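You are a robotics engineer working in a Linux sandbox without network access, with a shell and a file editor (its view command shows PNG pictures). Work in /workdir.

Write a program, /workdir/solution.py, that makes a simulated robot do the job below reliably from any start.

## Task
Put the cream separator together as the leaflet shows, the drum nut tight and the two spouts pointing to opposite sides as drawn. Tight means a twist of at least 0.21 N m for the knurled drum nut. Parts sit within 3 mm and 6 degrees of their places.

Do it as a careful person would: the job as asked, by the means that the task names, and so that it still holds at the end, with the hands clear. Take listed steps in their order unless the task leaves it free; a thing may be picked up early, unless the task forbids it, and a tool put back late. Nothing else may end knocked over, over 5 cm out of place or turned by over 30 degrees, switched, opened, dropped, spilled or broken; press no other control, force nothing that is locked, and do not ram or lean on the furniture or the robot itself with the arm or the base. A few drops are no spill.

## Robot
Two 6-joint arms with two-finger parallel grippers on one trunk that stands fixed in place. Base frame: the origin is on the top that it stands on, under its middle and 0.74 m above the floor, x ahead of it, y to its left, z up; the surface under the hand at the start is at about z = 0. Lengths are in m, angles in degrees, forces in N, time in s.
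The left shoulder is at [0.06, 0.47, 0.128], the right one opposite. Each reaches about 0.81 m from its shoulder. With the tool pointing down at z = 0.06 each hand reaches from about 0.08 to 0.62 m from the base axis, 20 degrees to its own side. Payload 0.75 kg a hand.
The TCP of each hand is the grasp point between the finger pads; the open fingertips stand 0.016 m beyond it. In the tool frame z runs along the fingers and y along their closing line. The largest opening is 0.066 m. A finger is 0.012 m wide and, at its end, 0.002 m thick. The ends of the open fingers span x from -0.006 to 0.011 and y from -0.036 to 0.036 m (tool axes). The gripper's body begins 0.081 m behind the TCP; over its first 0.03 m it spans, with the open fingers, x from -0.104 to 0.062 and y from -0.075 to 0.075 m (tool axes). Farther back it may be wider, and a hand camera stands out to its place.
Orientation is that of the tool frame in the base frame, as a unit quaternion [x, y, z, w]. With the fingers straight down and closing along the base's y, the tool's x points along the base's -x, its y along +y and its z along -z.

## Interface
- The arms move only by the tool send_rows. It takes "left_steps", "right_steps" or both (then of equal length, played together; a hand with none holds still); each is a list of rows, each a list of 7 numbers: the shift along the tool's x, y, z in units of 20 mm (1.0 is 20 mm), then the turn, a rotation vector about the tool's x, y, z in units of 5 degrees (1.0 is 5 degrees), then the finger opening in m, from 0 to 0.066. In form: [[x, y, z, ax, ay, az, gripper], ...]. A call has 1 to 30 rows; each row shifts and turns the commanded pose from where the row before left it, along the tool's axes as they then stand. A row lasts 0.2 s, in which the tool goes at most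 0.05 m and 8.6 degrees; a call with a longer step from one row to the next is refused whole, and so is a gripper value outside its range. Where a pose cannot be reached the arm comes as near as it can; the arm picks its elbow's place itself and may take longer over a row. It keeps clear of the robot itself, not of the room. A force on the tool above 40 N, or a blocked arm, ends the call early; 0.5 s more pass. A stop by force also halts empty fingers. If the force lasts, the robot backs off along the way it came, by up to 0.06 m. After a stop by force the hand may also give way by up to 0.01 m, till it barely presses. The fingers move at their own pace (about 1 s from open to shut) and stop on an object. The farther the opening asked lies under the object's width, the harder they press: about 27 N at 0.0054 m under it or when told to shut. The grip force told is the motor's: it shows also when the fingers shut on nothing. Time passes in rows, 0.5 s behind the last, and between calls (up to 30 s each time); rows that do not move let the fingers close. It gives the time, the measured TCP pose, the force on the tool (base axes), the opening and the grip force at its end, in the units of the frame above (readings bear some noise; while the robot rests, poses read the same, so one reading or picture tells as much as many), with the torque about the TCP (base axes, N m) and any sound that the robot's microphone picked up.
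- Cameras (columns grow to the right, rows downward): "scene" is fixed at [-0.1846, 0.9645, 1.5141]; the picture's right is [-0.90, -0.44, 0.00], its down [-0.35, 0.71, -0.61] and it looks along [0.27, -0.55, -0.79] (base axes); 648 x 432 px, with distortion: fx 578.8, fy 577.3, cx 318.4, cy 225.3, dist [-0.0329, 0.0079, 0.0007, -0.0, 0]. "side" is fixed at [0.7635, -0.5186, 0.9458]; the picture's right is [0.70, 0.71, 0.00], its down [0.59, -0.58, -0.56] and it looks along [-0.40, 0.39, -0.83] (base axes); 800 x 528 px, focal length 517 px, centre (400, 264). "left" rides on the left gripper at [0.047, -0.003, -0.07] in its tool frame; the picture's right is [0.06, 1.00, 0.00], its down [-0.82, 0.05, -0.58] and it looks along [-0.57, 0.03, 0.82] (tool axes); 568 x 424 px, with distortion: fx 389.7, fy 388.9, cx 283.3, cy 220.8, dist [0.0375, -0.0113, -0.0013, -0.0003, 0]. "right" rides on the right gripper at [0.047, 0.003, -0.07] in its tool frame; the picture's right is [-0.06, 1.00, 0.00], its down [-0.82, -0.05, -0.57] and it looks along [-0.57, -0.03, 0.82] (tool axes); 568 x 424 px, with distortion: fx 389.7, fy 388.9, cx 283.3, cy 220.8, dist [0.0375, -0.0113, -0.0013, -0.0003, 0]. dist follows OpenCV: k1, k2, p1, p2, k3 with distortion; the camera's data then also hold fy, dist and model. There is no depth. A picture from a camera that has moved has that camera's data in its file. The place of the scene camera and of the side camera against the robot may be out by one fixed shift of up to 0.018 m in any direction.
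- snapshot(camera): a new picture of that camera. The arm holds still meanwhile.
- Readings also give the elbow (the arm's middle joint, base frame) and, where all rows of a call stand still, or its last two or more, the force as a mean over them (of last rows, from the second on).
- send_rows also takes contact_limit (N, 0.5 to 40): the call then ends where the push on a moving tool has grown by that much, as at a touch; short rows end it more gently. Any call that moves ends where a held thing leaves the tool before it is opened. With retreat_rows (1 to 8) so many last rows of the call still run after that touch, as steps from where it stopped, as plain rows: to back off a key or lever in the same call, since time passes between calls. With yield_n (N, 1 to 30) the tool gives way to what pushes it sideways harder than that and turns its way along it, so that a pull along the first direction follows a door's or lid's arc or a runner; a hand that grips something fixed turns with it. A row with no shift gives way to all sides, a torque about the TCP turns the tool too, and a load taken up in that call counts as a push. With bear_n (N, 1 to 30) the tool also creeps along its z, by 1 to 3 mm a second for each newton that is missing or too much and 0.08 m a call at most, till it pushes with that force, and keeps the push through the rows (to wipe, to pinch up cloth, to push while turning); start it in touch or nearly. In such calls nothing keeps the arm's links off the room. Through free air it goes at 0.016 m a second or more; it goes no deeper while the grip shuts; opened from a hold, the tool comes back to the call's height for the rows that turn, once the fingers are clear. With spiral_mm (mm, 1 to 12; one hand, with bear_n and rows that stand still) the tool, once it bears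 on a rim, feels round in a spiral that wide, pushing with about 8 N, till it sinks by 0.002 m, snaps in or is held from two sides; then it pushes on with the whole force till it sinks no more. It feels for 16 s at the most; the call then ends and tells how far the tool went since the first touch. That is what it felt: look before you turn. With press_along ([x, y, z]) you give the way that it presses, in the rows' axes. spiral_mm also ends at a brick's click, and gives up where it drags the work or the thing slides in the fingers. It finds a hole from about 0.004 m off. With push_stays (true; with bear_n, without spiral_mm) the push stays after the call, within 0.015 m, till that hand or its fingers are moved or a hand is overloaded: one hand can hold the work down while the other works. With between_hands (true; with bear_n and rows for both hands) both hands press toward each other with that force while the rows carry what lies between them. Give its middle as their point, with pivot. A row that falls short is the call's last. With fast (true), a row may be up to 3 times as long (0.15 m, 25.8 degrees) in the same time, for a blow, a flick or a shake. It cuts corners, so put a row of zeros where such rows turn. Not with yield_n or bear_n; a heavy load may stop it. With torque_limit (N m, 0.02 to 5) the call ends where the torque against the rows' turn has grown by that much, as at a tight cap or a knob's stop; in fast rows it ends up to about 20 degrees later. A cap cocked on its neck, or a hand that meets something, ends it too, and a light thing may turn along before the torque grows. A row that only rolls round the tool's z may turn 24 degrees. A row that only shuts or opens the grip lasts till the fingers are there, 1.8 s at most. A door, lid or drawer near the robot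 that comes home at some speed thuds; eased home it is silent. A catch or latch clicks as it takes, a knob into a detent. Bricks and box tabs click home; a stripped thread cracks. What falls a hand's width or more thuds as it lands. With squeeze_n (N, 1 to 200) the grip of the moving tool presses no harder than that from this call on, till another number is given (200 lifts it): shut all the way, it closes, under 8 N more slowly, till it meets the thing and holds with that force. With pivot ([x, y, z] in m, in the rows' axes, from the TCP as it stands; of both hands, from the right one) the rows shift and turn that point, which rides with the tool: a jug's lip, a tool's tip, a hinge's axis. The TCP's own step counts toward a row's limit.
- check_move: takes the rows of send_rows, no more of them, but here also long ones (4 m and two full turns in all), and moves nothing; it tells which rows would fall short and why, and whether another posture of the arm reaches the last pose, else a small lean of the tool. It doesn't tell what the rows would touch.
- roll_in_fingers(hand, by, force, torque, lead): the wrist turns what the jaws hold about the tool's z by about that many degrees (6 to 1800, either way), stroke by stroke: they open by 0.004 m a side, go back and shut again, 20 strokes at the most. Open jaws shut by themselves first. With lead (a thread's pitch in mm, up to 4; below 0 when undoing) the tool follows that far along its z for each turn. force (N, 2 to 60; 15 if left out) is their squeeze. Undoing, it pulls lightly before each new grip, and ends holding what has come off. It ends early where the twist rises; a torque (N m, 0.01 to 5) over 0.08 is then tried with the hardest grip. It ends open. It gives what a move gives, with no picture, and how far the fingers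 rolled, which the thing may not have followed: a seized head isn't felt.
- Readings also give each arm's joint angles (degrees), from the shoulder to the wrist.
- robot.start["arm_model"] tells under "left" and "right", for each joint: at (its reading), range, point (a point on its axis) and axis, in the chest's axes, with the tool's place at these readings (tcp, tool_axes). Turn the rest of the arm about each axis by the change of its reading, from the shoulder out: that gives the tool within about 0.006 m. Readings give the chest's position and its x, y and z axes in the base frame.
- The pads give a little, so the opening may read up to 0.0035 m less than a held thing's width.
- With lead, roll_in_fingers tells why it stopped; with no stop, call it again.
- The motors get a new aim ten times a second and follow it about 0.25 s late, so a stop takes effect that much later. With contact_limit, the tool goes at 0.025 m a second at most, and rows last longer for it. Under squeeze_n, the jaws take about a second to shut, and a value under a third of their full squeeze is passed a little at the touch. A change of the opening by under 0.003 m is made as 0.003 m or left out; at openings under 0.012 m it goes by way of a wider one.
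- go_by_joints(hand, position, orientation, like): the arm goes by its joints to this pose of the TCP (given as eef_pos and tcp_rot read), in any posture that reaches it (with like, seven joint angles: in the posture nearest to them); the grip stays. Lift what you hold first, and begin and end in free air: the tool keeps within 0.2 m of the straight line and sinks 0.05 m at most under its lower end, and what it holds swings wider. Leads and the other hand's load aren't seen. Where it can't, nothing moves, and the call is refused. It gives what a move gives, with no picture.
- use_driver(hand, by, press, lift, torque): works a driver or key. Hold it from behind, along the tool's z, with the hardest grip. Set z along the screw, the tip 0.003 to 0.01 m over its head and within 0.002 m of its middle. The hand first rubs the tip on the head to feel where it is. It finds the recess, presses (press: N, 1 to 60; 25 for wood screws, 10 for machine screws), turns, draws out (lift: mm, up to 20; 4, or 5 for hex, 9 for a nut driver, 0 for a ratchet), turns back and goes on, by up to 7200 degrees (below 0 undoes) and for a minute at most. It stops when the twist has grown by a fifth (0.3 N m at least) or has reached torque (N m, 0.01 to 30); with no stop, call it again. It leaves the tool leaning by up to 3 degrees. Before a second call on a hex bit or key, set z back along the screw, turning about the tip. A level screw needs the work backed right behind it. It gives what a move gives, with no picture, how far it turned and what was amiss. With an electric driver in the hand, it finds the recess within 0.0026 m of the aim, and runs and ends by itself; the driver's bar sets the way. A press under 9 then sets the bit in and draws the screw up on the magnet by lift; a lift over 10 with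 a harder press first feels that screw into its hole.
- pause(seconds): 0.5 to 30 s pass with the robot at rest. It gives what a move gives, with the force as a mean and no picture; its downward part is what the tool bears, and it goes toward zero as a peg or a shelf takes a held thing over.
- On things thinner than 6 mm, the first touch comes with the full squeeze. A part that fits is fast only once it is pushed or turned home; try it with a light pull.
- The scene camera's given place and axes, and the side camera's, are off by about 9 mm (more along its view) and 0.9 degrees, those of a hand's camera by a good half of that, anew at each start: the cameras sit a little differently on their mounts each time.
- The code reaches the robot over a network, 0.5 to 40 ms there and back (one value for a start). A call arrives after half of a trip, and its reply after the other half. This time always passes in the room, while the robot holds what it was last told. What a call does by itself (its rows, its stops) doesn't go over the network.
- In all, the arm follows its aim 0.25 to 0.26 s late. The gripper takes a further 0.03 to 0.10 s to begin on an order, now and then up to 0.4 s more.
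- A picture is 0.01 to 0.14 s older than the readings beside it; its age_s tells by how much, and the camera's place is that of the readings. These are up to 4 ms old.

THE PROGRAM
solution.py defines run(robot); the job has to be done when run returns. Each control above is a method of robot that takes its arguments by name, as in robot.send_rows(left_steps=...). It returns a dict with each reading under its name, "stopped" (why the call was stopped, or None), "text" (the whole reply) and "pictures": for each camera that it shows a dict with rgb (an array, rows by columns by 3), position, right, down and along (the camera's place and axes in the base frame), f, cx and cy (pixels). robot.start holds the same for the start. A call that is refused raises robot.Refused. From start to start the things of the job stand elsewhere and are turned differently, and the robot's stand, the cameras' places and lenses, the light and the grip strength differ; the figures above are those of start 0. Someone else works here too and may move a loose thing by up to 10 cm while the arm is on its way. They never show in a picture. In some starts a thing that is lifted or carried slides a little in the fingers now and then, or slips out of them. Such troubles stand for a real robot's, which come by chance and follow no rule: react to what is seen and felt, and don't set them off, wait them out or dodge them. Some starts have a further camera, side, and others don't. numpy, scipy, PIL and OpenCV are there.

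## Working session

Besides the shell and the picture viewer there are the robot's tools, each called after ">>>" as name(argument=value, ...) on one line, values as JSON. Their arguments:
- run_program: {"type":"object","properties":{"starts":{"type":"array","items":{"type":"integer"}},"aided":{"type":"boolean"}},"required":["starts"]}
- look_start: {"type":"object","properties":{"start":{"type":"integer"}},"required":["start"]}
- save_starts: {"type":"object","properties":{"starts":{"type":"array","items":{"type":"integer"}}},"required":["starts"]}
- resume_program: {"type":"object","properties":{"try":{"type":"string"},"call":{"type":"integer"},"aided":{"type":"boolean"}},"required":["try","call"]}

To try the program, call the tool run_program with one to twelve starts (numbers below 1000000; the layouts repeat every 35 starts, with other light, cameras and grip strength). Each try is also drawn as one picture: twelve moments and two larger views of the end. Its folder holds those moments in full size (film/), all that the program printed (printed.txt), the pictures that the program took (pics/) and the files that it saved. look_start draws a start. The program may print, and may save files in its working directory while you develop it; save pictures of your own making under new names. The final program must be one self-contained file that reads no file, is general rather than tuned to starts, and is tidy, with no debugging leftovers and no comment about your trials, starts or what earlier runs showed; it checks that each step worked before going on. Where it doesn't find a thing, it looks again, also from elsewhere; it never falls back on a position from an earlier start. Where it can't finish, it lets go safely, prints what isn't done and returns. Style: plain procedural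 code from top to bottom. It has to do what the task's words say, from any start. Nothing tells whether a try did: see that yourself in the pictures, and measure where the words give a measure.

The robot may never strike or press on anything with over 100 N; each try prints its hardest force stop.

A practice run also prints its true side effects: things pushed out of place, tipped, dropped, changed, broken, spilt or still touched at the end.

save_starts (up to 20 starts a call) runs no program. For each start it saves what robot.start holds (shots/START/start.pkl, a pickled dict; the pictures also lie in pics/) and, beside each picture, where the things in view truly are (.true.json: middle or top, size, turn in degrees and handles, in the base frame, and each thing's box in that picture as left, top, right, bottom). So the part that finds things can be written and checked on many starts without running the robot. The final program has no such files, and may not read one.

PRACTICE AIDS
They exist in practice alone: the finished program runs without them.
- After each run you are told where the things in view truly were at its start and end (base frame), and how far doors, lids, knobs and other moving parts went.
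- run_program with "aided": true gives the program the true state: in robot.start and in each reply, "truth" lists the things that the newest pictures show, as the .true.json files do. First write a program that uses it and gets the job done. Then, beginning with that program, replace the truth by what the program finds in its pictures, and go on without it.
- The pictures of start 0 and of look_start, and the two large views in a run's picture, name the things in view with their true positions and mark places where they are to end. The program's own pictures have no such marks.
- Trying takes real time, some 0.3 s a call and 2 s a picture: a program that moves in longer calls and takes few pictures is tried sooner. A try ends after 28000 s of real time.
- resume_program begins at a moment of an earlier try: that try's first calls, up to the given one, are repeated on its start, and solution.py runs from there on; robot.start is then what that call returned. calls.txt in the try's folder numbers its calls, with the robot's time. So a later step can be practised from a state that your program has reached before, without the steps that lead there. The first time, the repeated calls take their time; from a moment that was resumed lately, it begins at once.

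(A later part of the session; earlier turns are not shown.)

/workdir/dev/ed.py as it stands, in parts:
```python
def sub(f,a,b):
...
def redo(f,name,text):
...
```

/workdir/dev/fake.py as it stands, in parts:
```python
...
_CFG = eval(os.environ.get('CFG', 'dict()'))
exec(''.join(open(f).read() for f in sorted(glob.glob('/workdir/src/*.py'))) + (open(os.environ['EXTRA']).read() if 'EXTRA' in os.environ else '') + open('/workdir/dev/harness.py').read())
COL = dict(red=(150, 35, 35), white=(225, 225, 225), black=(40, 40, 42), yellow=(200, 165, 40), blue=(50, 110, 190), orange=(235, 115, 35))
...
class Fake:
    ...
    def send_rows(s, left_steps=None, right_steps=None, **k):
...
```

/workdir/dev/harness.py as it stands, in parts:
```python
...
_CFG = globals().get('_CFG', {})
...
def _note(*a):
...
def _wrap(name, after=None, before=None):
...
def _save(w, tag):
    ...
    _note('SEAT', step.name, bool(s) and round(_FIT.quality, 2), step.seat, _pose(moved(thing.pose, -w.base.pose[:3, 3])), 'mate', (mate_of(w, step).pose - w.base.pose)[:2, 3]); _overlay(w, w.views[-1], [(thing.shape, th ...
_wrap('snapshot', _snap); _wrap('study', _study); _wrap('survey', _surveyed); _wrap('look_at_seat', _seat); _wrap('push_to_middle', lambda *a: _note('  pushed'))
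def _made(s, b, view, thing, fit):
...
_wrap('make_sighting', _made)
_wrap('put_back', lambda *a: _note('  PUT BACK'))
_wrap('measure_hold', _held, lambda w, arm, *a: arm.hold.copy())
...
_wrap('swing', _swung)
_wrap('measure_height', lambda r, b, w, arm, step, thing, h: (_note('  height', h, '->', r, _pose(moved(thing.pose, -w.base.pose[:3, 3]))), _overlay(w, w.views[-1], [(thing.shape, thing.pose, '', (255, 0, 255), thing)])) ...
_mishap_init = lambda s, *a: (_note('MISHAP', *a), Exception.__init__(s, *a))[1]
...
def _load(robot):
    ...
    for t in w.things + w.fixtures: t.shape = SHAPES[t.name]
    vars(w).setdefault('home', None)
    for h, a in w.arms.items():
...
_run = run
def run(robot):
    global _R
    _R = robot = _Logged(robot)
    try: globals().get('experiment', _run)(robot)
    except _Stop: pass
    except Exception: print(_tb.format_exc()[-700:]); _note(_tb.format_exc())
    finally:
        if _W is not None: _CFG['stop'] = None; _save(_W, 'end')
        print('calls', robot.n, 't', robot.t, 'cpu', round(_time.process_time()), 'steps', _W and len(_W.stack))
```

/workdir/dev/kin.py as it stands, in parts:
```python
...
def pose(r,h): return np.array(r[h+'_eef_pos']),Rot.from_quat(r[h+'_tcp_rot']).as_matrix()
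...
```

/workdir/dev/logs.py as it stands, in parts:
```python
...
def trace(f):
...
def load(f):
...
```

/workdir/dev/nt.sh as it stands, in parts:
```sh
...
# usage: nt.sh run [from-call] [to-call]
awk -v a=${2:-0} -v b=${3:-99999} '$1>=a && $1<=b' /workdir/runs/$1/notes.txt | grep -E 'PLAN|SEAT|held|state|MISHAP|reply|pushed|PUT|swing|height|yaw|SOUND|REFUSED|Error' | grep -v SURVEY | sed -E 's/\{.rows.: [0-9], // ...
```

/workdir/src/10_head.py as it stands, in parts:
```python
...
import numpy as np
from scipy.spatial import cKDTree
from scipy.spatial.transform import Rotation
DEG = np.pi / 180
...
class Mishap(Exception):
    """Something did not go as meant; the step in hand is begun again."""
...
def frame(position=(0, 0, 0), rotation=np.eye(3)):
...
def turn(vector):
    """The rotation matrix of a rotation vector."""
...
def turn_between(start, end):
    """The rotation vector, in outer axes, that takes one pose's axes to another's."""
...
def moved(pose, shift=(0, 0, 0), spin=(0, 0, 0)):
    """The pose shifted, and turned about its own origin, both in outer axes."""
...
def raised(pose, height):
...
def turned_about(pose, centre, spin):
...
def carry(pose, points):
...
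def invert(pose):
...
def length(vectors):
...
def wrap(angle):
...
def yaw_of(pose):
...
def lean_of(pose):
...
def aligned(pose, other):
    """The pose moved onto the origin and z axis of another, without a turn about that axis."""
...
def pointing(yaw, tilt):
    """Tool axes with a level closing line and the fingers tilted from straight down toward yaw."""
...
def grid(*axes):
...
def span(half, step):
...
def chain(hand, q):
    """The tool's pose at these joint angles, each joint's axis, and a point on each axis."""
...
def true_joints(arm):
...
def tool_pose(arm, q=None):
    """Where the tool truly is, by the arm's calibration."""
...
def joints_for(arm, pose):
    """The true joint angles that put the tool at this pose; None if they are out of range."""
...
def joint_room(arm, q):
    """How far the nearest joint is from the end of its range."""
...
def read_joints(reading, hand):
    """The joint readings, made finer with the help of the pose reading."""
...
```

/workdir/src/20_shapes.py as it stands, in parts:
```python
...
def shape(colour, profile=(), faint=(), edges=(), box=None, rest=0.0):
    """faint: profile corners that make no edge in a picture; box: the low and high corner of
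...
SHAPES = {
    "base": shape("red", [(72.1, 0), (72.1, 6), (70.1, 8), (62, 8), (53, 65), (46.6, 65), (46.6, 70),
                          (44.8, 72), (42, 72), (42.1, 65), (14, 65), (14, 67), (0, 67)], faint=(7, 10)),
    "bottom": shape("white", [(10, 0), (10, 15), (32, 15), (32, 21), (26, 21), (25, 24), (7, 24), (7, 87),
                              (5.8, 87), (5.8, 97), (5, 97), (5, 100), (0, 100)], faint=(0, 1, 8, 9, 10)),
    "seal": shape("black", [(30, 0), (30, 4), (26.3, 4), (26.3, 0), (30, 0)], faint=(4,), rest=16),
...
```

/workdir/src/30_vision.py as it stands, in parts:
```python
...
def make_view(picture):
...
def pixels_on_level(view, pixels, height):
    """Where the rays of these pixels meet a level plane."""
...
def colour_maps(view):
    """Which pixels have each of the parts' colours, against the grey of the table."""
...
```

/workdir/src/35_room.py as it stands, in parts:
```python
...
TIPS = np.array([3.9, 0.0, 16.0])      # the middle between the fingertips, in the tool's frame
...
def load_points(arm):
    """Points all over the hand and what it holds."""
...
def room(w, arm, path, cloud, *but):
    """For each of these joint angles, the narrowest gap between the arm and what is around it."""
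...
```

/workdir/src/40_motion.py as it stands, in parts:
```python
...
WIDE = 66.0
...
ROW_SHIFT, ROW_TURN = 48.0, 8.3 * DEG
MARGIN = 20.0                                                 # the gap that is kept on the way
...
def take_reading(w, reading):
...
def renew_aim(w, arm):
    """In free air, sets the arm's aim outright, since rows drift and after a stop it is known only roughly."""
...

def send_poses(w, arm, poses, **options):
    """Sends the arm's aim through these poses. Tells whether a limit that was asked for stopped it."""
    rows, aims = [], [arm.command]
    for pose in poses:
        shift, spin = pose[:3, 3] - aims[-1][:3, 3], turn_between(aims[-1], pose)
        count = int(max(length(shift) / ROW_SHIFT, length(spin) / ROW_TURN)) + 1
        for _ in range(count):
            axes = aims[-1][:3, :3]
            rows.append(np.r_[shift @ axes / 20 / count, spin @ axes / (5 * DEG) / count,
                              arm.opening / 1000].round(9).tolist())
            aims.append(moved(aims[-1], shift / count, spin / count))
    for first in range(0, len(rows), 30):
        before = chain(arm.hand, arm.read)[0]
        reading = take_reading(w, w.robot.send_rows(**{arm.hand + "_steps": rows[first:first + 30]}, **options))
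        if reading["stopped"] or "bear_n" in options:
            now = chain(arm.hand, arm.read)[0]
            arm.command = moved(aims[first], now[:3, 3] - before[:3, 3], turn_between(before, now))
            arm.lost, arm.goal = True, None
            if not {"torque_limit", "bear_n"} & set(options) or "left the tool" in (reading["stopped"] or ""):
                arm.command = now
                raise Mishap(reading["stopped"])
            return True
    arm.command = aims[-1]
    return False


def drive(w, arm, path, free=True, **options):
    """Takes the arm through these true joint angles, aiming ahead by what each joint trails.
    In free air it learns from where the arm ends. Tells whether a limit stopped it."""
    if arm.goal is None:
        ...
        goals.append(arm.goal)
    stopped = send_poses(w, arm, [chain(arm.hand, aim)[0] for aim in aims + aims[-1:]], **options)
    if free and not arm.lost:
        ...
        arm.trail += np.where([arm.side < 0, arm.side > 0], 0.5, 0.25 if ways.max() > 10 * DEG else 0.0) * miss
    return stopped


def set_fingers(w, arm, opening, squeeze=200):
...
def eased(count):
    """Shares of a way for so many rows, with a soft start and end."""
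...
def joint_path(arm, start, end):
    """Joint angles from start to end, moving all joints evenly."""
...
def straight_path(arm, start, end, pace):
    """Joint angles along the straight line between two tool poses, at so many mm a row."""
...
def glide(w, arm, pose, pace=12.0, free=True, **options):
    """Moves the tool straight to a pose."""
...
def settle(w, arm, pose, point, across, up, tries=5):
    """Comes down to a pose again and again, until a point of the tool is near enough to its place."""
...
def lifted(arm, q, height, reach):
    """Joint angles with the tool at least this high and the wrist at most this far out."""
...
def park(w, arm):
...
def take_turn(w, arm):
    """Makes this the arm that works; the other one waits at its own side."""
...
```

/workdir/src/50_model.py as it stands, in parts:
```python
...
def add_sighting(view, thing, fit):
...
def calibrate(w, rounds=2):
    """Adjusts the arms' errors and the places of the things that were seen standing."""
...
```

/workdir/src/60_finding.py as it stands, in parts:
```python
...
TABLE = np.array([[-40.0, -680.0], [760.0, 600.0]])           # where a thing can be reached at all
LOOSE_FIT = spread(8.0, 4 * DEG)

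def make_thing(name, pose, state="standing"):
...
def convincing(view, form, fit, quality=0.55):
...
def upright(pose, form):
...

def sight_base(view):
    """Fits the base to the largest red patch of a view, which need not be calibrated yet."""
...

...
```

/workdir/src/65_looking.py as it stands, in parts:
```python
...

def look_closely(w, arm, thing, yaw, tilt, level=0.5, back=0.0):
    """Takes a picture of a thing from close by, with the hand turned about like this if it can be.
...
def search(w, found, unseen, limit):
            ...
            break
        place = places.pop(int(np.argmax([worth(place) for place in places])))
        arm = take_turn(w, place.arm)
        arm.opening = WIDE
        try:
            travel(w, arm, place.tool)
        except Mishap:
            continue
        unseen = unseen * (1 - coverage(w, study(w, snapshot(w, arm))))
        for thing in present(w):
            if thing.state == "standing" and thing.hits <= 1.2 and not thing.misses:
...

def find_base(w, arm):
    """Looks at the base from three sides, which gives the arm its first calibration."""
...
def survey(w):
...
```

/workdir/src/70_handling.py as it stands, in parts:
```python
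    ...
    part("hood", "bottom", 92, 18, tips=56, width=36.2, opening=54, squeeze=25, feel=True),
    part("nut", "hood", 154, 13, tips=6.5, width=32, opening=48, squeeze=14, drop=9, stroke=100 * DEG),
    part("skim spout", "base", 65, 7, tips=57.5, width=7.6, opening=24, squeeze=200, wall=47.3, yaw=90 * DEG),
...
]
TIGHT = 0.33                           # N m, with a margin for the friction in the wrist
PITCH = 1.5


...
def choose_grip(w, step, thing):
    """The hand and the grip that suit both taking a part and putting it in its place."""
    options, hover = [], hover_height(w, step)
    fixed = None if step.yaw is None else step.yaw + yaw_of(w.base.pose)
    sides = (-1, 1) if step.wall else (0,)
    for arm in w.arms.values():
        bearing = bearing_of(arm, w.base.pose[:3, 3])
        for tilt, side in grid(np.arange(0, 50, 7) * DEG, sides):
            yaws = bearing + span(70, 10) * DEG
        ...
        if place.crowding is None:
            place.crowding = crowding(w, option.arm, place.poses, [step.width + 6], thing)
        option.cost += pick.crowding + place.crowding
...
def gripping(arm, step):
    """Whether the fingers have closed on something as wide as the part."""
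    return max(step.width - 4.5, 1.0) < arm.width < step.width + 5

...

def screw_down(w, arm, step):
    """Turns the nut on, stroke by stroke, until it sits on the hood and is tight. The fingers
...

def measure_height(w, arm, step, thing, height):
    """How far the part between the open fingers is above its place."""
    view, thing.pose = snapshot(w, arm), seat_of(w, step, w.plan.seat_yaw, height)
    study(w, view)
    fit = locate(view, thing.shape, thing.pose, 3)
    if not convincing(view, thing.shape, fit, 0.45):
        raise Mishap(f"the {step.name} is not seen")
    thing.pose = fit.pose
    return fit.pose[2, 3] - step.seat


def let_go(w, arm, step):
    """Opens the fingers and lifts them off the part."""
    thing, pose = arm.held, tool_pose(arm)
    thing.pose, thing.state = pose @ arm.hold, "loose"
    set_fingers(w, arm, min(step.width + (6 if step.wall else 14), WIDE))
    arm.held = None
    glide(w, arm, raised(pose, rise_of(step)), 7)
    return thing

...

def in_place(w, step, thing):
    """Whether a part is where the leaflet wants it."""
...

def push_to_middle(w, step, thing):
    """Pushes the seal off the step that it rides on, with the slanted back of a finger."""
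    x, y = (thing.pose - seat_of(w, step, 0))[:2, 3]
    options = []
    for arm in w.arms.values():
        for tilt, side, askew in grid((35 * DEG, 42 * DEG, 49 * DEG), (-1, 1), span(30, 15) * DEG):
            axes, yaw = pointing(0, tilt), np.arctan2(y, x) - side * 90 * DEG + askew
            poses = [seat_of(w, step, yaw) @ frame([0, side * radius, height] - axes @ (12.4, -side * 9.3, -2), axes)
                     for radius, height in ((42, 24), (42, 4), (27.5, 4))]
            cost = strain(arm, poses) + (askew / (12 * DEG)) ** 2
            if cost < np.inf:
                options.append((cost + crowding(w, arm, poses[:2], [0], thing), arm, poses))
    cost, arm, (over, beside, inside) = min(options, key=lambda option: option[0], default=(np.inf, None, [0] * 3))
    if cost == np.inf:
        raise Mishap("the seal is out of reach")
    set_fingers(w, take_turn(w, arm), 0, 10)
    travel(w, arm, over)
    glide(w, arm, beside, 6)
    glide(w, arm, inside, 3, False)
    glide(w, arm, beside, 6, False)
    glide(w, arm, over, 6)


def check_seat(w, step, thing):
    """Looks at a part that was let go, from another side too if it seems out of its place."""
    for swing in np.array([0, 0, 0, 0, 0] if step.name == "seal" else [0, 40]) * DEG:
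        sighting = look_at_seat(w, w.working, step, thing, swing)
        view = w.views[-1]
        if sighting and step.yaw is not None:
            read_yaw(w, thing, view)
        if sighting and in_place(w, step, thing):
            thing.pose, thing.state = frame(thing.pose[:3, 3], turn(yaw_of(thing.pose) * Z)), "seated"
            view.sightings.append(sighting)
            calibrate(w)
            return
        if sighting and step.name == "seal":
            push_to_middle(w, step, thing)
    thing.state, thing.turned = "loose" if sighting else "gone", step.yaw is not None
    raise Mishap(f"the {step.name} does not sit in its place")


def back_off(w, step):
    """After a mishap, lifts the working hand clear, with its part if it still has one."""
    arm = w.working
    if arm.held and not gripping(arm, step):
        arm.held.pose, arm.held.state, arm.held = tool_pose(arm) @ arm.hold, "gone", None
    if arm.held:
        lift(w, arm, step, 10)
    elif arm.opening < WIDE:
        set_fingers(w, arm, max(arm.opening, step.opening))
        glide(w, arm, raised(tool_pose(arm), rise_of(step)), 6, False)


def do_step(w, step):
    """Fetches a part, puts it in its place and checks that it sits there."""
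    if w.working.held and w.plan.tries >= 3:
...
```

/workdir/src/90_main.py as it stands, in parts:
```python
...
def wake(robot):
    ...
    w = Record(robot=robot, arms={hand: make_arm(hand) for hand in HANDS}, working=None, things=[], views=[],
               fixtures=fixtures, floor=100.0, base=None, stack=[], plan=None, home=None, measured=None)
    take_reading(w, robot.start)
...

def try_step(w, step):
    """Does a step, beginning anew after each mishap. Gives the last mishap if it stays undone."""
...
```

View /workdir/dev/v/m.png

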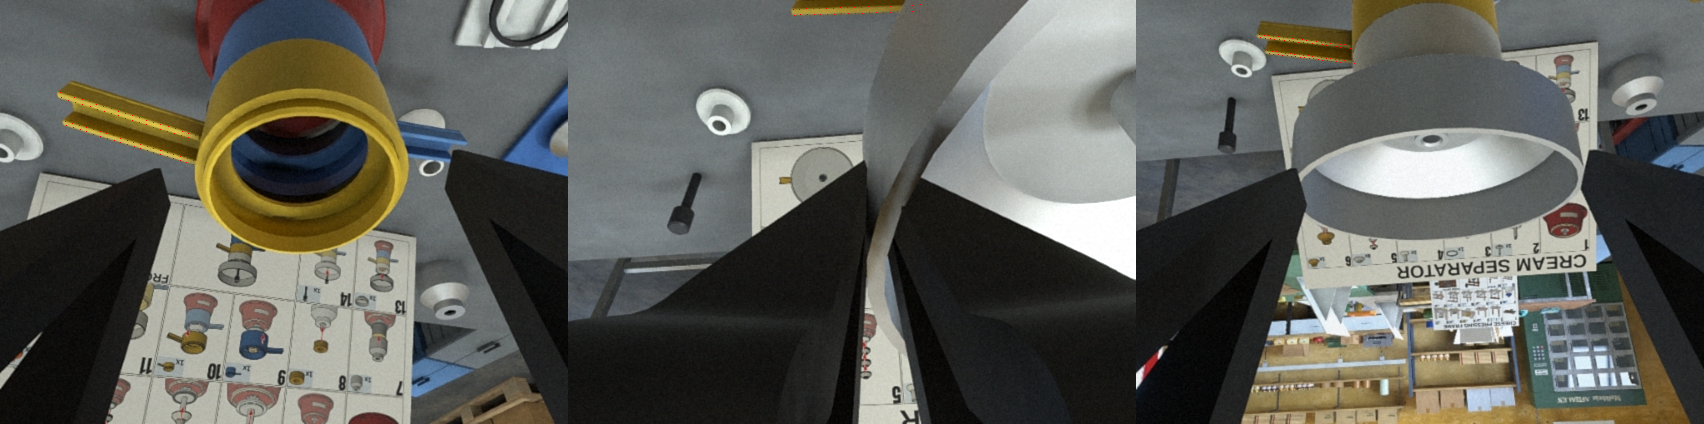

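```bash
cd /workdir && python - <<'E'
import sys; sys.path.insert(0,'dev')
from logs import *
run='020_start21'
w=load(glob.glob(f'runs/{run}/ck/*entry4.pkl')[0]); arm=w.working
L=pickle.load(open(f'runs/{run}/log.pkl','rb')); T={t['n']:t for t in trace('runs/'+run)}
for l in L[153:161]:
    if l['name']!='send_rows': continue
    q=read_joints(l['r'],arm.hand)+arm.offsets; p=tool_pose(arm,q)
    print(l['n'],len(l['args'][arm.hand+'_steps']),'tips',carry(p,TIPS)-w.base.pose[:3,3],'bowl',(p@arm.hold-w.base.pose)[:3,3],round(yaw_of(p@arm.hold)/DEG,1),'w',l['r'][arm.hand+'_gripper_width'],l['r'][arm.hand+'_force'])
t=T[160]
for a in t['aims']: p=tool_pose(arm,a+arm.offsets); print(carry(p,TIPS)-w.base.pose[:3,3])
E
```

```text
153 11 tips [ -2.18 -82.43 257.88] bowl [  0.52   1.44 210.64] 12.7 w 0.0014 [7.9, 7.4, 3.5]
154 8 tips [ -2.45 -82.84 260.18] bowl [  0.11   0.96 212.79] 12.9 w 0.0014 [7.9, 9.2, 4.2]
155 7 tips [ -2.11 -82.24 258.82] bowl [  0.13   1.81 211.87] 12.9 w 0.0014 [9.2, 8.5, 4.0]
156 4 tips [ -2.76 -82.66 252.88] bowl [  0.32   1.34 205.89] 12.6 w 0.0014 [8.0, 8.3, 4.1]
157 4 tips [ -2.99 -82.92 250.59] bowl [  0.37   1.18 203.79] 12.6 w 0.0014 [8.0, 6.8, 4.3]
158 1 tips [ -3.71 -82.57 250.51] bowl [ -0.52   1.62 203.87] 12.6 w 0.0087 [5.3, 5.2, 2.0]
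159 8 tips [ -4.3  -82.59 285.77] bowl [ -0.68   1.76 239.45] 12.6 w 0.0087 [-6.8, -8.0, -7.0]
160 8 tips [-142.04    7.07  323.25] bowl [-115.03   90.73  283.95] 7.8 w 0.0659 [1.6, 8.4, 3.1]
[-16.2  -80.14 308.69]
[-37.22 -62.9  312.32]
[-62.97 -44.23 317.91]
[-89.83 -27.31 324.91]
[-117.83  -12.15  333.27]
[-137.38   -2.95  339.67]
[-142.53   -0.71  341.43]
[-142.53   -0.71  341.43]
```

```bash
cd /workdir && cp -r src dev/src_021 && python - <<'E'
import sys; sys.path.insert(0,'dev')
from ed import *
sub('src/10_head.py','from scipy.spatial import cKDTree','from scipy.sparse.csgraph import dijkstra\nfrom scipy.spatial import cKDTree')
sub('src/40_motion.py','''if not {"torque_limit", "bear_n"} & set(options) or "left the tool" in (reading["stopped"] or ""):''','''if "bear_n" not in options:''')
redo('src/40_motion.py','send_poses','''def send_poses(w, arm, poses, **options):
    """Sends the arm's aim through these poses."""
    rows, aims = [], [arm.command]
    for pose in poses:
        shift, spin = pose[:3, 3] - aims[-1][:3, 3], turn_between(aims[-1], pose)
        count = int(max(length(shift) / ROW_SHIFT, length(spin) / ROW_TURN)) + 1
        for _ in range(count):
            axes = aims[-1][:3, :3]
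            rows.append(np.r_[shift @ axes / 20 / count, spin @ axes / (5 * DEG) / count,
                              arm.opening / 1000].round(9).tolist())
            aims.append(moved(aims[-1], shift / count, spin / count))
    for first in range(0, len(rows), 30):
        before = chain(arm.hand, arm.read)[0]
        reading = take_reading(w, w.robot.send_rows(**{arm.hand + "_steps": rows[first:first + 30]}, **options))
        now = chain(arm.hand, arm.read)[0]
        if "bear_n" in options:
            aims[-1] = moved(aims[first], now[:3, 3] - before[:3, 3], turn_between(before, now))
            arm.lost, arm.goal = True, None
        elif reading["stopped"]:
            arm.command, arm.lost, arm.goal = now, True, None
            raise Mishap(reading["stopped"].split(";")[0])
    arm.command = aims[-1]
''')
sub('src/40_motion.py','def drive(w, arm, path, free=True, **options):','def drive(w, arm, path, free=True):')
sub('src/40_motion.py','''In free air it learns from where the arm ends. Tells whether a limit stopped it."""''','''In free air it learns from where the arm ends."""''')
sub('src/40_motion.py','''    stopped = send_poses(w, arm, [chain(arm.hand, aim)[0] for aim in aims + aims[-1:]], **options)''','''    send_poses(w, arm, [chain(arm.hand, aim)[0] for aim in aims + aims[-1:]])''')
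sub('src/40_motion.py','''    return stopped\n''','')
redo('src/40_motion.py','glide','''def glide(w, arm, pose, pace=12.0, free=True):
    """Moves the tool straight to a pose."""
    drive(w, arm, straight_path(arm, tool_pose(arm), pose, pace), free)
''')
redo('src/40_motion.py','travel','''def waypoints(arm, q):
    """Joint angles to pass on a way from or to these: higher, nearer to the shoulder, or aside."""
    pose = tool_pose(arm, q)
    shifts = np.vstack([grid((-80, 0, 80), (-80, 0, 80), (5, 50)), np.outer((-50, -110, -170), pose[:3, 2])])
    aside = [joints_for(arm, moved(pose, shift)) for shift in shifts]
    return ([lifted(arm, q, *limits) for limits in grid((110, 160, 210, 260, 320, 380), (600, 400, 280))]
            + [q for q in aside if q is not None and joint_room(arm, q) > 3 * DEG])


def clear_way(w, arm, start, goal):
    """The shortest path that keeps the margin to everything, or most of it. Near its ends the
    gap may be as narrow as it is there."""
    cloud = load_points(arm)
    stops = np.array([start, goal, *np.unique(np.round(waypoints(arm, start) + waypoints(arm, goal), 3), axis=0)])
    places, ends = np.array([tool_pose(arm, q)[:3, 3] for q in stops]), room(w, arm, stops[:2], cloud)

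    def margins(path):
        ways = length(np.array([tool_pose(arm, q)[:3, 3] for q in path])[:, None] - places[:2])
        return room(w, arm, path, cloud) / np.clip((0.7 * ends + 0.2 * ways).min(1), 1, MARGIN)

    rows = 2.5 + np.maximum(length(places[:, None] - places) / 36, np.abs(stops[:, None] - stops).max(2) / (7 * DEG))
    kept, checked = np.minimum.outer(*[np.r_[1, margins(stops[1:])]] * 2), set()
    for least in (1, 0.7, 0.4):
        while (onward := dijkstra(rows * (kept >= least), indices=1, return_predecessors=True)[1])[0] >= 0:
            legs = [(0, onward[0])]
            while legs[-1][1] != 1:
                legs.append((legs[-1][1], onward[legs[-1][1]]))
            for a, b in set(legs) - checked:
                kept[a, b] = kept[b, a] = margins(np.linspace(stops[a], stops[b], int(2 * rows[a, b]))[1:]).min()
                checked.add((a, b))
            if all(kept[leg] >= least for leg in legs):
                return [q for a, b in legs for q in joint_path(arm, stops[a], stops[b])]
    raise Mishap("there is no clear way")


def travel(w, arm, pose):
    """Takes the tool to a pose, clear of everything."""
    if arm.lost:
        renew_aim(w, arm)
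    goal = joints_for(arm, pose)
    if goal is None:
        raise Mishap("a place is out of reach")
    drive(w, arm, clear_way(w, arm, true_joints(arm), goal))
''')
redo('src/60_finding.py','sight_base','''def red_place(view):
    """Where a view shows a large red patch in the middle of the table, if it does."""
    red = cv2.morphologyEx((colour_maps(view)["red"] & (view.covered == 0)).astype(np.uint8),
                           cv2.MORPH_CLOSE, np.ones((15, 15)))
    _, _, stats, centres = cv2.connectedComponentsWithStats(red)
    places = pixels_on_level(view, centres[1:], SHAPES["base"].height / 2)
    areas = stats[1:, 4] * (length(places - view.pose[:3, 3]) / view.focal[0]) ** 2
    areas[length(places - MIDDLE) > 230] = 0
    return places[areas.argmax()] * [1, 1, 0] if areas.max(initial=0) > 2500 else None


def sight_base(view, place):
    """Fits the base near this place in a view, which need not be calibrated yet."""
    fit = locate(view, SHAPES["base"], frame(place), 40)
    return fit if convincing(view, SHAPES["base"], fit) and fit.share > 0.7 else None
''')
sub('src/60_finding.py','LOOSE_FIT = ','MIDDLE = np.array([370.0, -30.0, 0.0])                        # where both hands reach well\nLOOSE_FIT = ')
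redo('src/65_looking.py','find_base','''def find_base(w, arm, guess):
    """Looks at the base from three sides, which gives the arm its first calibration."""
    seen = []
    for attempt, (swing, tilt) in enumerate(np.array([(0, 22), (48, 6), (-48, 6)] * 6) * DEG):
        if w.base:
            guess = w.base.pose[:3, 3]
        elif guess is None:
            guess = MIDDLE + [-40 * (attempt // 6), 120 * np.sin(2 * attempt), 0]
        place = view_from(w, arm, looking_at(guess + 40 * Z, pointing(bearing_of(arm, guess) + swing, tilt), 255))
        view = place and len(seen) < 3 and look_from(w, place)
        guess = red_place(view) if view else guess
        fit = view and guess is not None and sight_base(view, guess)
        if fit:
            if w.base is None:
                w.base = make_thing("base", upright(fit.pose, SHAPES["base"]), "seated")
                w.things.append(w.base)
            add_sighting(view, w.base, fit)
            calibrate(w, 3)
            seen.append(view)
    if len(seen) < 2:
        raise Mishap(f"the {arm.hand} hand does not find the base")
    for view in seen:
        study(w, view)
''')
sub('src/65_looking.py','''    for arm in w.arms.values():
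        find_base(w, arm)
''','''    guess = red_place(make_view(w.robot.snapshot(camera="scene")["pictures"]["scene"]))
    for arm in w.arms.values():
        find_base(w, arm, guess)
''')
sub('src/65_looking.py','''        place = places.pop(int(np.argmax([worth(place) for place in places])))
        arm = take_turn(w, place.arm)
        arm.opening = WIDE
        try:
            travel(w, arm, place.tool)
        except Mishap:
            continue
        unseen = unseen * (1 - coverage(w, study(w, snapshot(w, arm))))
''','''        view = look_from(w, places.pop(int(np.argmax([worth(place) for place in places]))))
        if view:
            unseen = unseen * (1 - coverage(w, study(w, view)))
''')
sub('src/65_looking.py','''def look_closely(''','''def look_from(w, place):
    """Takes a picture from a place that view_from gave; None if the hand does not get there."""
    try:
        take_turn(w, place.arm).opening = WIDE
        travel(w, place.arm, place.tool)
    except Mishap:
        return None
    return snapshot(w, place.arm)


def look_closely(''')

H='src/70_handling.py'
sub(H,'''TIGHT = 0.33                           # N m, with a margin for the friction in the wrist
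PITCH = 1.5''','''TIGHT = 0.21                           # N m
WRIST_FRICTION = 0.05                  # N m, which the twist's reading has on top
PITCH = 1.5''')
sub(H,'''part("nut", "hood", 154, 13, tips=6.5, width=32, opening=48, squeeze=14, drop=9, stroke=100 * DEG),''','''part("nut", "hood", 154.4, 12.6, tips=6, width=32, opening=48, squeeze=200, drop=8.6, stroke=100 * DEG),''')
sub(H,'''    options, hover = [], hover_height(w, step)
''','''    options, hover = [], max(hover_height(w, step), step.drop + rise_of(step) + CLEAR)
''')
sub(H,'PITCH = 1.5','PITCH = 1.5\nCLEAR = 14.0                           # how much higher the fingers leave a part than they come to it')
sub(H,'return max(step.width - 4.5, 1.0) < arm.width','return max(step.width - 4.5, 0.45) < arm.width')
redo(H,'swing','''def swing(w, arm, step, grip, height, start, end):
    """Turns the hand about the machine's axis from one angle to another, the way that the thread
    leads from this height."""
    angles = start + (end - start) * eased(int(abs(end - start) / (7.8 * DEG) + 2.2))
    path = [joints_for(arm, seat_of(w, step, w.plan.seat_yaw + angle,
                                    height + PITCH * (angle - start) / (360 * DEG)) @ grip) for angle in angles]
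    if any(q is None for q in path):
        raise Mishap("a turn is out of reach")
    drive(w, arm, path, arm.opening > 0)
''')
redo(H,'screw_down','''def turn_nut(w, arm, step, height, stages):
    """One stroke on the nut, in so many stages. Gives the highest twist that is felt after one."""
    angles, twist = np.linspace(step.stroke / 2, -step.stroke / 2, stages + 1), 0.0
    set_fingers(w, arm, 0, step.squeeze)
    for start, end in zip(angles, angles[1:]):
        swing(w, arm, step, w.plan.grip, height + PITCH * (start - angles[0]) / (360 * DEG), start, end)
        twist = max(twist, (-arm.twist - WRIST_FRICTION) / np.cos(w.plan.tilt))
        if twist > 1.4 * TIGHT:
            break
    set_fingers(w, arm, step.opening)
    renew_aim(w, arm)
    swing(w, arm, step, w.plan.grip, height - 0.5, end, angles[0])
    return twist


def screw_down(w, arm, step, nut):
    """Turns the nut on, stroke by stroke, until it sits on the hood and is tight. The fingers
    slip over its knurl before they can harm the thread."""
    def around(height):
        return seat_of(w, step, w.plan.seat_yaw + step.stroke / 2, height) @ w.plan.grip

    heights, twists, arm.opening = [nut.pose[2, 3] - step.seat], [0.0], step.opening
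    travel(w, arm, around(heights[0] + rise_of(step)))
    glide(w, arm, around(heights[0]), 5)
    while max(twists) < 1.4 * TIGHT and sum(twist > 1.05 * TIGHT for twist in twists) < 3:
        settle(w, arm, around(heights[-1]), TIPS, 1.8, 1.5, 3)
        heights.append(measure_height(w, arm, step, nut, heights[-1]))
        if len(heights) > 9 and heights[-1] > heights[-9] - 1:
            w.placed = None if heights[-1] > step.drop else nut
            raise Mishap("the nut does not get tight")
        stuck = len(heights) > 5 and heights[-1] > heights[-5] - 0.6
        twists.append(turn_nut(w, arm, step, heights[-1], 14 if heights[-1] < 0.9 or stuck else 1))
    height = measure_height(w, arm, step, nut, heights[-1])
    glide(w, arm, around(height + rise_of(step) + CLEAR), 7)
    if height > 2.5:
        raise Mishap("the nut is tight before it is down")
    nut.pose, nut.state = seat_of(w, step, 0, height), "seated"
''')
redo(H,'measure_height','''def measure_height(w, arm, step, thing, height):
    """How far the part between the open fingers is above its place."""
    view, thing.pose = snapshot(w, arm), seat_of(w, step, w.plan.seat_yaw, height)
    study(w, view)
    fit = locate(view, thing.shape, thing.pose, 3)
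    if not convincing(view, thing.shape, fit, 0.45):
        if height > step.drop:
            thing.state, w.placed = "gone", None
        raise Mishap(f"the {step.name} is not seen")
    thing.pose = aligned(thing.pose, fit.pose)
    return fit.pose[2, 3] - step.seat
''')
redo(H,'let_go','''def let_go(w, arm, step):
    """Opens the fingers and lifts them off the part."""
    thing, pose = arm.held, tool_pose(arm)
    thing.pose, thing.state, arm.held = pose @ arm.hold, "loose", None
    set_fingers(w, arm, min(step.width + (9 if step.wall else 14), WIDE))
    glide(w, arm, raised(pose, rise_of(step) + CLEAR), 7)
    return thing
''')
sub(H,'place.crowding = crowding(w, option.arm, place.poses, [step.width + 6], thing)','place.crowding = crowding(w, option.arm, place.poses, [step.width + 9], thing)')
redo(H,'in_place','''def astray(w, step, thing):
    """By what angle a spout points beside where the leaflet wants it."""
    return wrap(yaw_of(thing.pose) - yaw_of(w.base.pose) - step.yaw)


def in_place(w, step, thing):
    """Whether a part is on its seat."""
    miss = (thing.pose - seat_of(w, step, 0))[:3, 3]
    if step.name == "seal":
        return length(miss[:2]) < 1.1 and lean_of(thing.pose) < 2.5 * DEG
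    return length(miss[:2]) < 3 and abs(miss[2]) < 2.5 and lean_of(thing.pose) < 4 * DEG


def easiest(w, ways, opening, *but):
    """Of these ways, each an arm, a cost and the poses that it passes, the arm and poses that suit
    best. The last pose is the one that touches a part."""
    best = (np.inf, None, None)
    for arm, cost, poses in ways:
        cost += strain(arm, poses)
        if cost < best[0]:
            best = min(best, (cost + crowding(w, arm, poses[:-1], [opening], *but), arm, poses), key=lambda way: way[0])
    if best[1] is None:
        raise Mishap("a part cannot be put right")
    return take_turn(w, best[1]), best[2]
''')
redo(H,'push_to_middle','''def push_to_middle(w, step, thing):
    """Pushes the seal off the step that it rides on, with the slanted back of a finger."""
    x, y = (thing.pose - seat_of(w, step, 0))[:2, 3]
    outside, ways = 39 + np.hypot(x, y), []
    for tilt, side, askew in grid((35 * DEG, 42 * DEG, 49 * DEG), (-1, 1), span(30, 15) * DEG):
        axes, yaw = pointing(0, tilt), np.arctan2(y, x) - side * 90 * DEG + askew
        poses = [seat_of(w, step, yaw) @ frame([0, side * radius, height] - axes @ (12.4, -side * 9.3, -2), axes)
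                 for radius, height in ((outside, 24), (outside, 4), (27.5, 4))]
        ways += [(arm, (askew / (12 * DEG)) ** 2, poses) for arm in w.arms.values()]
    arm, (over, beside, inside) = easiest(w, ways, 0, thing)
    set_fingers(w, arm, 0, 10)
    travel(w, arm, over)
    glide(w, arm, beside, 6)
    glide(w, arm, inside, 3, False)
    glide(w, arm, beside, 6, False)
    glide(w, arm, over, 6)
    park(w, arm)


def point_spout(w, step, thing):
    """Looks along a spout's channel and, while it points astray, leads it round between the fingers."""
    for _ in range(6):
        before, ways = thing.pose.copy(), []
        for tilt, askew in grid(np.arange(35, 66, 10) * DEG, span(20, 20) * DEG):
            axes = pointing(np.pi + askew, tilt)
            poses = [before @ frame([97, 0, thing.shape.box[0, 2] + 2] - axes @ (TIPS + back * Z), axes)
                     for back in (110, 45, 0, 0)]
            ways += [(arm, (askew / (12 * DEG)) ** 2, poses) for arm in w.arms.values()]
        arm, (far, near, astride, _) = easiest(w, ways, WIDE, thing)
        arm.opening = WIDE
        travel(w, arm, far)
        read_yaw(w, thing, study(w, snapshot(w, arm)))
        if abs(astray(w, step, thing)) < 2.5 * DEG:
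            return
        found, spin = wrap(yaw_of(thing.pose) - yaw_of(before)), -np.clip(astray(w, step, thing), -15 * DEG, 15 * DEG)
        if abs(found) < 15 * DEG and arm is w.working:
            travel(w, arm, turned_about(near, before[:3, 3], found * Z))
            glide(w, arm, turned_about(astride, before[:3, 3], found * Z), 6)
            set_fingers(w, arm, 21 if abs(astride[:3, 1] @ before[:3, 0]) < 0.1 else 27, 10)
            glide(w, arm, turned_about(astride, before[:3, 3], (found + spin) * Z), 2, False)
            set_fingers(w, arm, WIDE)
            glide(w, arm, turned_about(near, before[:3, 3], (found + spin) * Z), 8)
            thing.pose = moved(thing.pose, spin=spin * Z)
    raise Mishap(f"the {step.name} points astray")
''')
redo(H,'check_seat','''def check_seat(w, step, thing):
    """Looks at a part that was let go, from another side too if it seems out of its place."""
    for swing in np.array([0, 0, 0, 0, 0] if step.name == "seal" else [0, 40]) * DEG:
        sighting = look_at_seat(w, w.working, step, thing, swing)
        view = w.views[-1]
        if sighting and step.yaw is not None:
            read_yaw(w, thing, view)
        if sighting and in_place(w, step, thing):
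            thing.pose, thing.state = frame(thing.pose[:3, 3], turn(yaw_of(thing.pose) * Z)), "seated"
            view.sightings.append(sighting)
            calibrate(w)
            if step.yaw is not None and abs(astray(w, step, thing)) > 3.5 * DEG:
                point_spout(w, step, thing)
            return
        if sighting and step.name == "seal":
            push_to_middle(w, step, thing)
    thing.state, thing.turned, w.placed = "loose" if sighting else "gone", step.yaw is not None, None
    raise Mishap(f"the {step.name} does not sit in its place")
''')
redo(H,'do_step','''def set_in(w, step):
    """Fetches a part and lets it go in its place, the nut at the start of its thread."""
    if w.working.held and w.plan.tries >= 3:
        put_back(w, w.working, step)
    if not w.working.held:
        pick_up(w, step)
    arm = w.working
    w.plan.tries += 1
    bring(w, arm, step)
    if not put_in(w, arm, step):
        raise Mishap(f"the {step.name} does not go in")
    w.placed = arm.held
    if step.name == "nut":
        swing(w, arm, step, invert(arm.hold), height_above(arm, step) - 0.5, 0, -step.stroke / 2)
    let_go(w, arm, step)


def do_step(w, step):
    """Puts a part in its place and checks that it sits there."""
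    if not w.placed:
        set_in(w, step)
    if step.name == "nut":
        screw_down(w, w.working, step, w.placed)
    else:
        check_seat(w, step, w.placed)
    w.stack.append(w.placed)
    w.placed = None
    forget_pictures(w)
''')
redo(H,'back_off','''def back_off(w, step):
    """After a mishap, lifts the working hand clear, with its part if it still has one."""
    arm = w.working
    if arm.held and arm.held is w.placed:
        let_go(w, arm, step)
        return
    if arm.held and not gripping(arm, step):
        arm.held.pose, arm.held.state, arm.held = tool_pose(arm) @ arm.hold, "gone", None
    if arm.held:
        lift(w, arm, step, 10)
    elif arm.opening < WIDE:
        set_fingers(w, arm, max(arm.opening, step.opening))
        glide(w, arm, raised(tool_pose(arm), rise_of(step)), 6, False)
''')
M='src/90_main.py'
sub(M,'plan=None, home=None, measured=None)','plan=None, home=None, placed=None,\n               measured=None)')
redo(M,'try_step','''def persist(w, action, step):
    """Does something for a step of the leaflet, beginning anew after each mishap."""
    for attempt in range(10):
        try:
            if attempt:
                back_off(w, step)
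            return action(w, step)
        except Mishap as mishap:
            reason = str(mishap)
    raise Mishap(reason)


def check_spout(w, step):
    point_spout(w, step, next(thing for thing in w.stack if thing.name == step.name))


def clear_hands(w):
    """Sets down what a hand still holds and takes the hands aside."""
    arm, step = w.working, STEPS[min(len(w.stack), len(STEPS) - 1)]
    for action in (back_off, lambda *_: arm.held and put_back(w, arm, step), lambda *_: park(w, arm)):
        try:
            action(w, step)
        except Mishap as mishap:
            print(f"The {arm.hand} hand may not be clear: {mishap}.")
''')
redo(M,'run','''def run(robot):
    w = wake(robot)
    try:
        survey(w)
        for step in STEPS[len(w.stack):]:
            persist(w, do_step, step)
        for step in STEPS[:]:
            if step.yaw is not None:
                persist(w, check_spout, step)
        print("The cream separator is put together.")
    except Mishap as mishap:
        undone = dict.fromkeys(step.name for step in STEPS[len(w.stack):]) or ["the way the spouts point"]
        print(f"Stopped, since {mishap}. Not done: {', '.join(undone)}.")
    if w.working:
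        clear_hands(w)
''')
open('dev/e3.py','w').write('''def persist(w, action, step):
    for attempt in range(_CFG.get('tries', 5)):
        try:
            if attempt:
                _save(w, 'mishap'); back_off(w, step)
            return action(w, step)
        except Mishap as mishap:
            reason = str(mishap)
            if 'not found' in reason: break
    _save(w, 'giveup')
    raise Mishap(reason)
_search = search
def search(w, found, unseen, limit): _search(w, found, unseen, limit if not w.floor == 0 else 8)
''')
sub('dev/harness.py',"vars(w).setdefault('home', None)","vars(w).setdefault('home', None); vars(w).setdefault('placed', None)")
sub('dev/harness.py',"_wrap('put_back',","_wrap('turn_nut', lambda r, b, w, arm, step, h, n: _note('  NUT', h, n, 'twist', r))\n_wrap('point_spout', lambda r, b, w, step, t: _note('  POINTED', step.name, yaw_of(t.pose) / DEG))\n_wrap('clear_way', lambda r, b, *a: _time.process_time() - b > 1.5 and _note('  slow way', len(r), _time.process_time() - b), lambda *a: _time.process_time())\n_wrap('put_back',")
E
sed -i "s/PLAN|SEAT|held|state|MISHAP|reply|pushed|PUT|swing|height|yaw|/PLAN|SEAT|held|state|MISHAP|reply|pushed|PUT|NUT|POINTED|slow|FALLEN|yaw|/" dev/nt.sh; cat dev/fake.py; python --version
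```

```text
"""Offline stand-in for the robot (own renderer, no physics), for testing the program's logic."""
import sys, os, pickle, shutil, json
sys.path.insert(0, '/workdir/dev')
import glob
os.environ['LAY'] = sys.argv[1]
_CFG = eval(os.environ.get('CFG', 'dict()'))
exec(''.join(open(f).read() for f in sorted(glob.glob('/workdir/src/*.py'))) + (open(os.environ['EXTRA']).read() if 'EXTRA' in os.environ else '') + open('/workdir/dev/harness.py').read())
COL = dict(red=(150, 35, 35), white=(225, 225, 225), black=(40, 40, 42), yellow=(200, 165, 40), blue=(50, 110, 190), orange=(235, 115, 35))
def quads(form):
    Q = []; a = np.linspace(0, 2 * np.pi, 41); c = np.c_[np.cos(a), np.sin(a), 0 * a]
    P = form.profile
    for p0, p1 in zip(P, P[1:]):
        L = np.linspace(p0, p1, int(length(p1 - p0) / 12) + 2)
        for (r0, z0), (r1, z1) in zip(L, L[1:]):
            A, B = c * r0 + z0 * Z, c * r1 + z1 * Z; Q.append(np.stack([A[:-1], A[1:], B[1:], B[:-1]], 1))
    return np.concatenate(Q)
def boxq(lo, hi):
    g = grid(*zip(lo, hi)); return g[[[0, 1, 3, 2], [4, 6, 7, 5], [0, 4, 5, 1], [2, 3, 7, 6], [0, 2, 6, 4], [1, 5, 7, 3]]]
class Fake:
    class Refused(Exception): pass
    def __init__(s, lay, seed=0):
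        s.rng = np.random.default_rng(seed); s.t = 0; s.things = []; s.arms = {}; s.seated = []; s.worst = (99, None)
        for n, x, y, yaw in lay['things']:
            t = make_thing(n, frame([x, y, SHAPES[n].rest], turn(yaw * DEG * Z))); t.q = quads(t.shape); s.things.append(t)
            if 'spout' in n:
                e = np.array(MARKS[n], float); t.q = np.concatenate([t.q, [[e[0][0], e[0][1], e[1][1], e[1][0]], [e[3][0], e[3][1], e[2][1], e[2][0]], [e[2][0], e[2][1], e[0][1], e[0][0]] - 7 * Z]])
            if n == 'seal':
                k = make_thing('seal stand', t.pose @ frame([0, 0, -16])); k.q = np.concatenate([boxq((-36, -40, 0), (36, 40, 6))]); k.low = True; s.things.append(k)
        x, y, yaw = lay['leaflet']; t = make_thing('leaflet', frame([x, y, 0], turn(yaw * DEG * Z) @ LEAFLET_LEAN))
        t.q = np.array([[(0, a, b), (0, a, b + 29), (0, a + 42, b + 29), (0, a + 42, b)] for a in range(-210, 210, 42) for b in range(0, 290, 29)], float); s.things.append(t)
        s.base = s.things[[t.name for t in s.things].index('base')]
        S = pickle.load(open('/workdir/shots/0/start.pkl', 'rb'))
        for h in HANDS:
            a = make_arm(h); a.read = read_joints(S, h); a.command = chain(h, a.read)[0]; a.offsets = s.rng.normal(0, 1.8, 6) * DEG
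            a.pic = {k: v for k, v in S['pictures'][h].items() if k != 'rgb'}; a.told_mount = invert(a.command) @ make_view(S['pictures'][h]).told
            a.mount = moved(a.told_mount, s.rng.normal(0, 3, 3), s.rng.normal(0, .2, 3) * DEG); a.trail = s.rng.normal(0, .08, 6) * DEG * np.ones((2, 1)); s.arms[h] = a
        s.start = s.reply(); s.start['pictures'] = {h: s.picture(h) for h in HANDS}
    def picture(s, h):
        a = s.arms[h]; told = chain(h, a.read)[0] @ a.told_mount; p = dict(a.pic, position=told[:3, 3] / 1000, right=told[:3, 0], down=told[:3, 1], along=told[:3, 2], rgb=np.zeros((424, 568, 3), np.uint8))
        v = make_view(p); v.pose = tool_pose(a) @ a.mount; eye = v.pose[:3, 3]; im = np.full((424 * 3, 568 * 3, 3), 128, np.uint8); Q = []; C = []; D = []
        for t in s.things:
            q = carry(t.pose, t.q); n = unit(np.cross(q[:, 2] - q[:, 0], q[:, 3] - q[:, 1])); ok = (local(v.pose, q)[..., 2].min(1) > 15) & ((n * (eye - q[:, 0])).sum(1) > 0)
            Q.append(q[ok]); C.append(np.outer(.7 + .28 * n[ok] @ unit(np.array([.3, .2, 1])), COL[t.shape.colour])); D.append(length(q[ok].mean(1) - eye) + 200 * hasattr(t, 'low'))
        Q, C, D = map(np.concatenate, (Q, C, D)); px = project(v, Q); ok = (px.max(1) > 0).all(1) & (px.min(1) < v.size).all(1) & (np.abs(px).max((1, 2)) < 1500)
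        px = (((px + .5) * 3 - .5) * 16).round().astype(np.int32)
        for i in np.flatnonzero(ok)[np.argsort(-D[ok])]: cv2.fillConvexPoly(im, px[i], C[i].tolist(), 8, 4)
        v.pose = a.mount; c = finger_corners(a.width)
        for side in (1, -1): cv2.fillPoly(im, [(((project(v, np.vstack([c[0] + [[0, 60, -40], [3, 60, -14], [3, 6.3, -14]], c, c[-1] + [[-9, 2.5, -24], [0, 60, -24]]]) * [1, side, 1]) + .5) * 3 - .5) * 16).round().astype(np.int32)], (30, 30, 30), 8, 4)
        im = cv2.GaussianBlur(cv2.resize(im, (568, 424), interpolation=cv2.INTER_AREA), (0, 0), .6)
        p['rgb'] = np.clip(im + s.rng.normal(0, 1.5, im.shape), 0, 255).astype(np.uint8); return p
    def reply(s, stopped=None):
        r = dict(t=round(s.t, 1), stopped=stopped, text='', pictures={})
        for h, a in s.arms.items():
            p = chain(h, a.read)[0]; j = a.read / DEG * JOINT_SIGNS[h]
            r.update({h + '_eef_pos': p[:3, 3] / 1000, h + '_tcp_rot': Rotation.from_matrix(p[:3, :3]).as_quat(), h + '_force': [0, 0, 0], h + '_moment': [0, 0, .5], h + '_gripper_width': a.width / 1000, h + '_grip_force': 0, h + '_joint angles': np.r_[j[:2], 0, j[2:]]})
        return r
    def snapshot(s, camera): return dict(pictures={camera: s.picture(camera)})
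    def follow(s, a):
        aim = unchain(a.hand, a.command); assert aim is not None and (aim > JOINT_RANGE[0]).all() and (aim < JOINT_RANGE[1]).all(), ('unreachable aim', aim)
        back, forth = trailing(a, aim); q = np.clip(a.read, aim - forth, aim - back); a.read = q + (q != a.read) * s.rng.normal(0, .04, 6) * DEG
        if a.held: a.held.pose = tool_pose(a) @ a.hold
        W = Record(things=[t for t in s.things if t.name != 'seal stand'], fixtures=[], floor=-5, arms={h: Record(held=None) for h in HANDS})
        near = [t for t in s.things if length(t.pose[:2, 3] - carry(tool_pose(a), TIPS)[:2]) < t.shape.radius + 3]
        g = room(W, a, [true_joints(a)], load_points(a) if not s.base in near else hand_points(a.width, False), *[t for t in near if t.state == 'standing' or a.held is None])[0]
        if g < s.worst[0]: s.worst = (round(float(g), 1), _R.n)
    def go_by_joints(s, hand, position, orientation):
        a = s.arms[hand]; a.command = frame(1000 * np.array(position), Rotation.from_quat(orientation).as_matrix()); s.follow(a); s.t += 1; return s.reply()
    def step_of(s, t): return [k for k in STEPS if k.name == t.name][sum(u.name == t.name for u in s.seated if u is not t) if t.name == 'disc' else 0]
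    def send_rows(s, left_steps=None, right_steps=None, **k):
        a = s.arms['left' if left_steps else 'right']; rows = left_steps or right_steps; assert len(rows) <= 30; s.t += .5
        for i, r in enumerate(rows):
            assert length(np.array(r[:3])) <= 2.5 and length(np.array(r[3:6])) <= 1.72; old = a.read
            a.command = a.command @ frame(np.array(r[:3]) * 20, turn(np.array(r[3:6]) * 5 * DEG)); s.follow(a); s.t += .2 + (len(rows) == 1)
            want = r[6] * 1000; tips = carry(tool_pose(a), TIPS)
            if a.held and want > a.width:
                t = a.held; a.held = None; t.state = 'standing'; off = length((t.pose - s.base.pose)[:2, 3])
                if off < 5: t.pose = frame([*s.base.pose[:2, 3], s.step_of(t).seat], turn(yaw_of(t.pose) * Z)); t.state = 'seated'; s.seated += [t] * (not any(t is u for u in s.seated))
                else: t.pose = frame([*t.pose[:2, 3], 0], turn(yaw_of(t.pose) * Z)); print('put down', t.name, off)
            if not a.held and want == 0:
                for t in s.things:
                    if any(k.name == t.name for k in STEPS):
                        st = s.step_of(t); p = local(t.pose, tips)
                        if abs(length(p[:2]) - st.wall) < 4 and abs(p[2] - st.tips) < 4 and (not a.held or t.pose[2, 3] > a.held.pose[2, 3]): a.held, a.hold, a.width = t, invert(tool_pose(a)) @ t.pose, st.width - 1
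            if not a.held: a.width = want
            elif length((a.held.pose - s.base.pose)[:2, 3]) < 5 and a.held.pose[2, 3] < s.step_of(a.held).seat - .3:
                d = s.step_of(a.held).seat - a.held.pose[2, 3]; a.read = unchain(a.hand, raised(chain(a.hand, a.read)[0], d)); a.held.pose = tool_pose(a) @ a.hold
                if 'contact_limit' in k:
                    a.command[2, 3] = chain(a.hand, a.read)[0][2, 3]; return s.reply(f"stopped in row {i + 1}: the force on the tool changed by as much as was asked; the commanded pose now lies on the row's line")
        return s.reply()
if __name__ == '__main__':
    LAY = json.load(open('/workdir/dev/layouts.json'))
    for k in sys.argv[1:]:
        d = f'/tmp/fake{k}'; shutil.rmtree(d, ignore_errors=True); os.makedirs(d); os.chdir(d); f = Fake(LAY[k], int(k)); run(f); print(k, 'closest', f.worst)
Python 3.13.15
```

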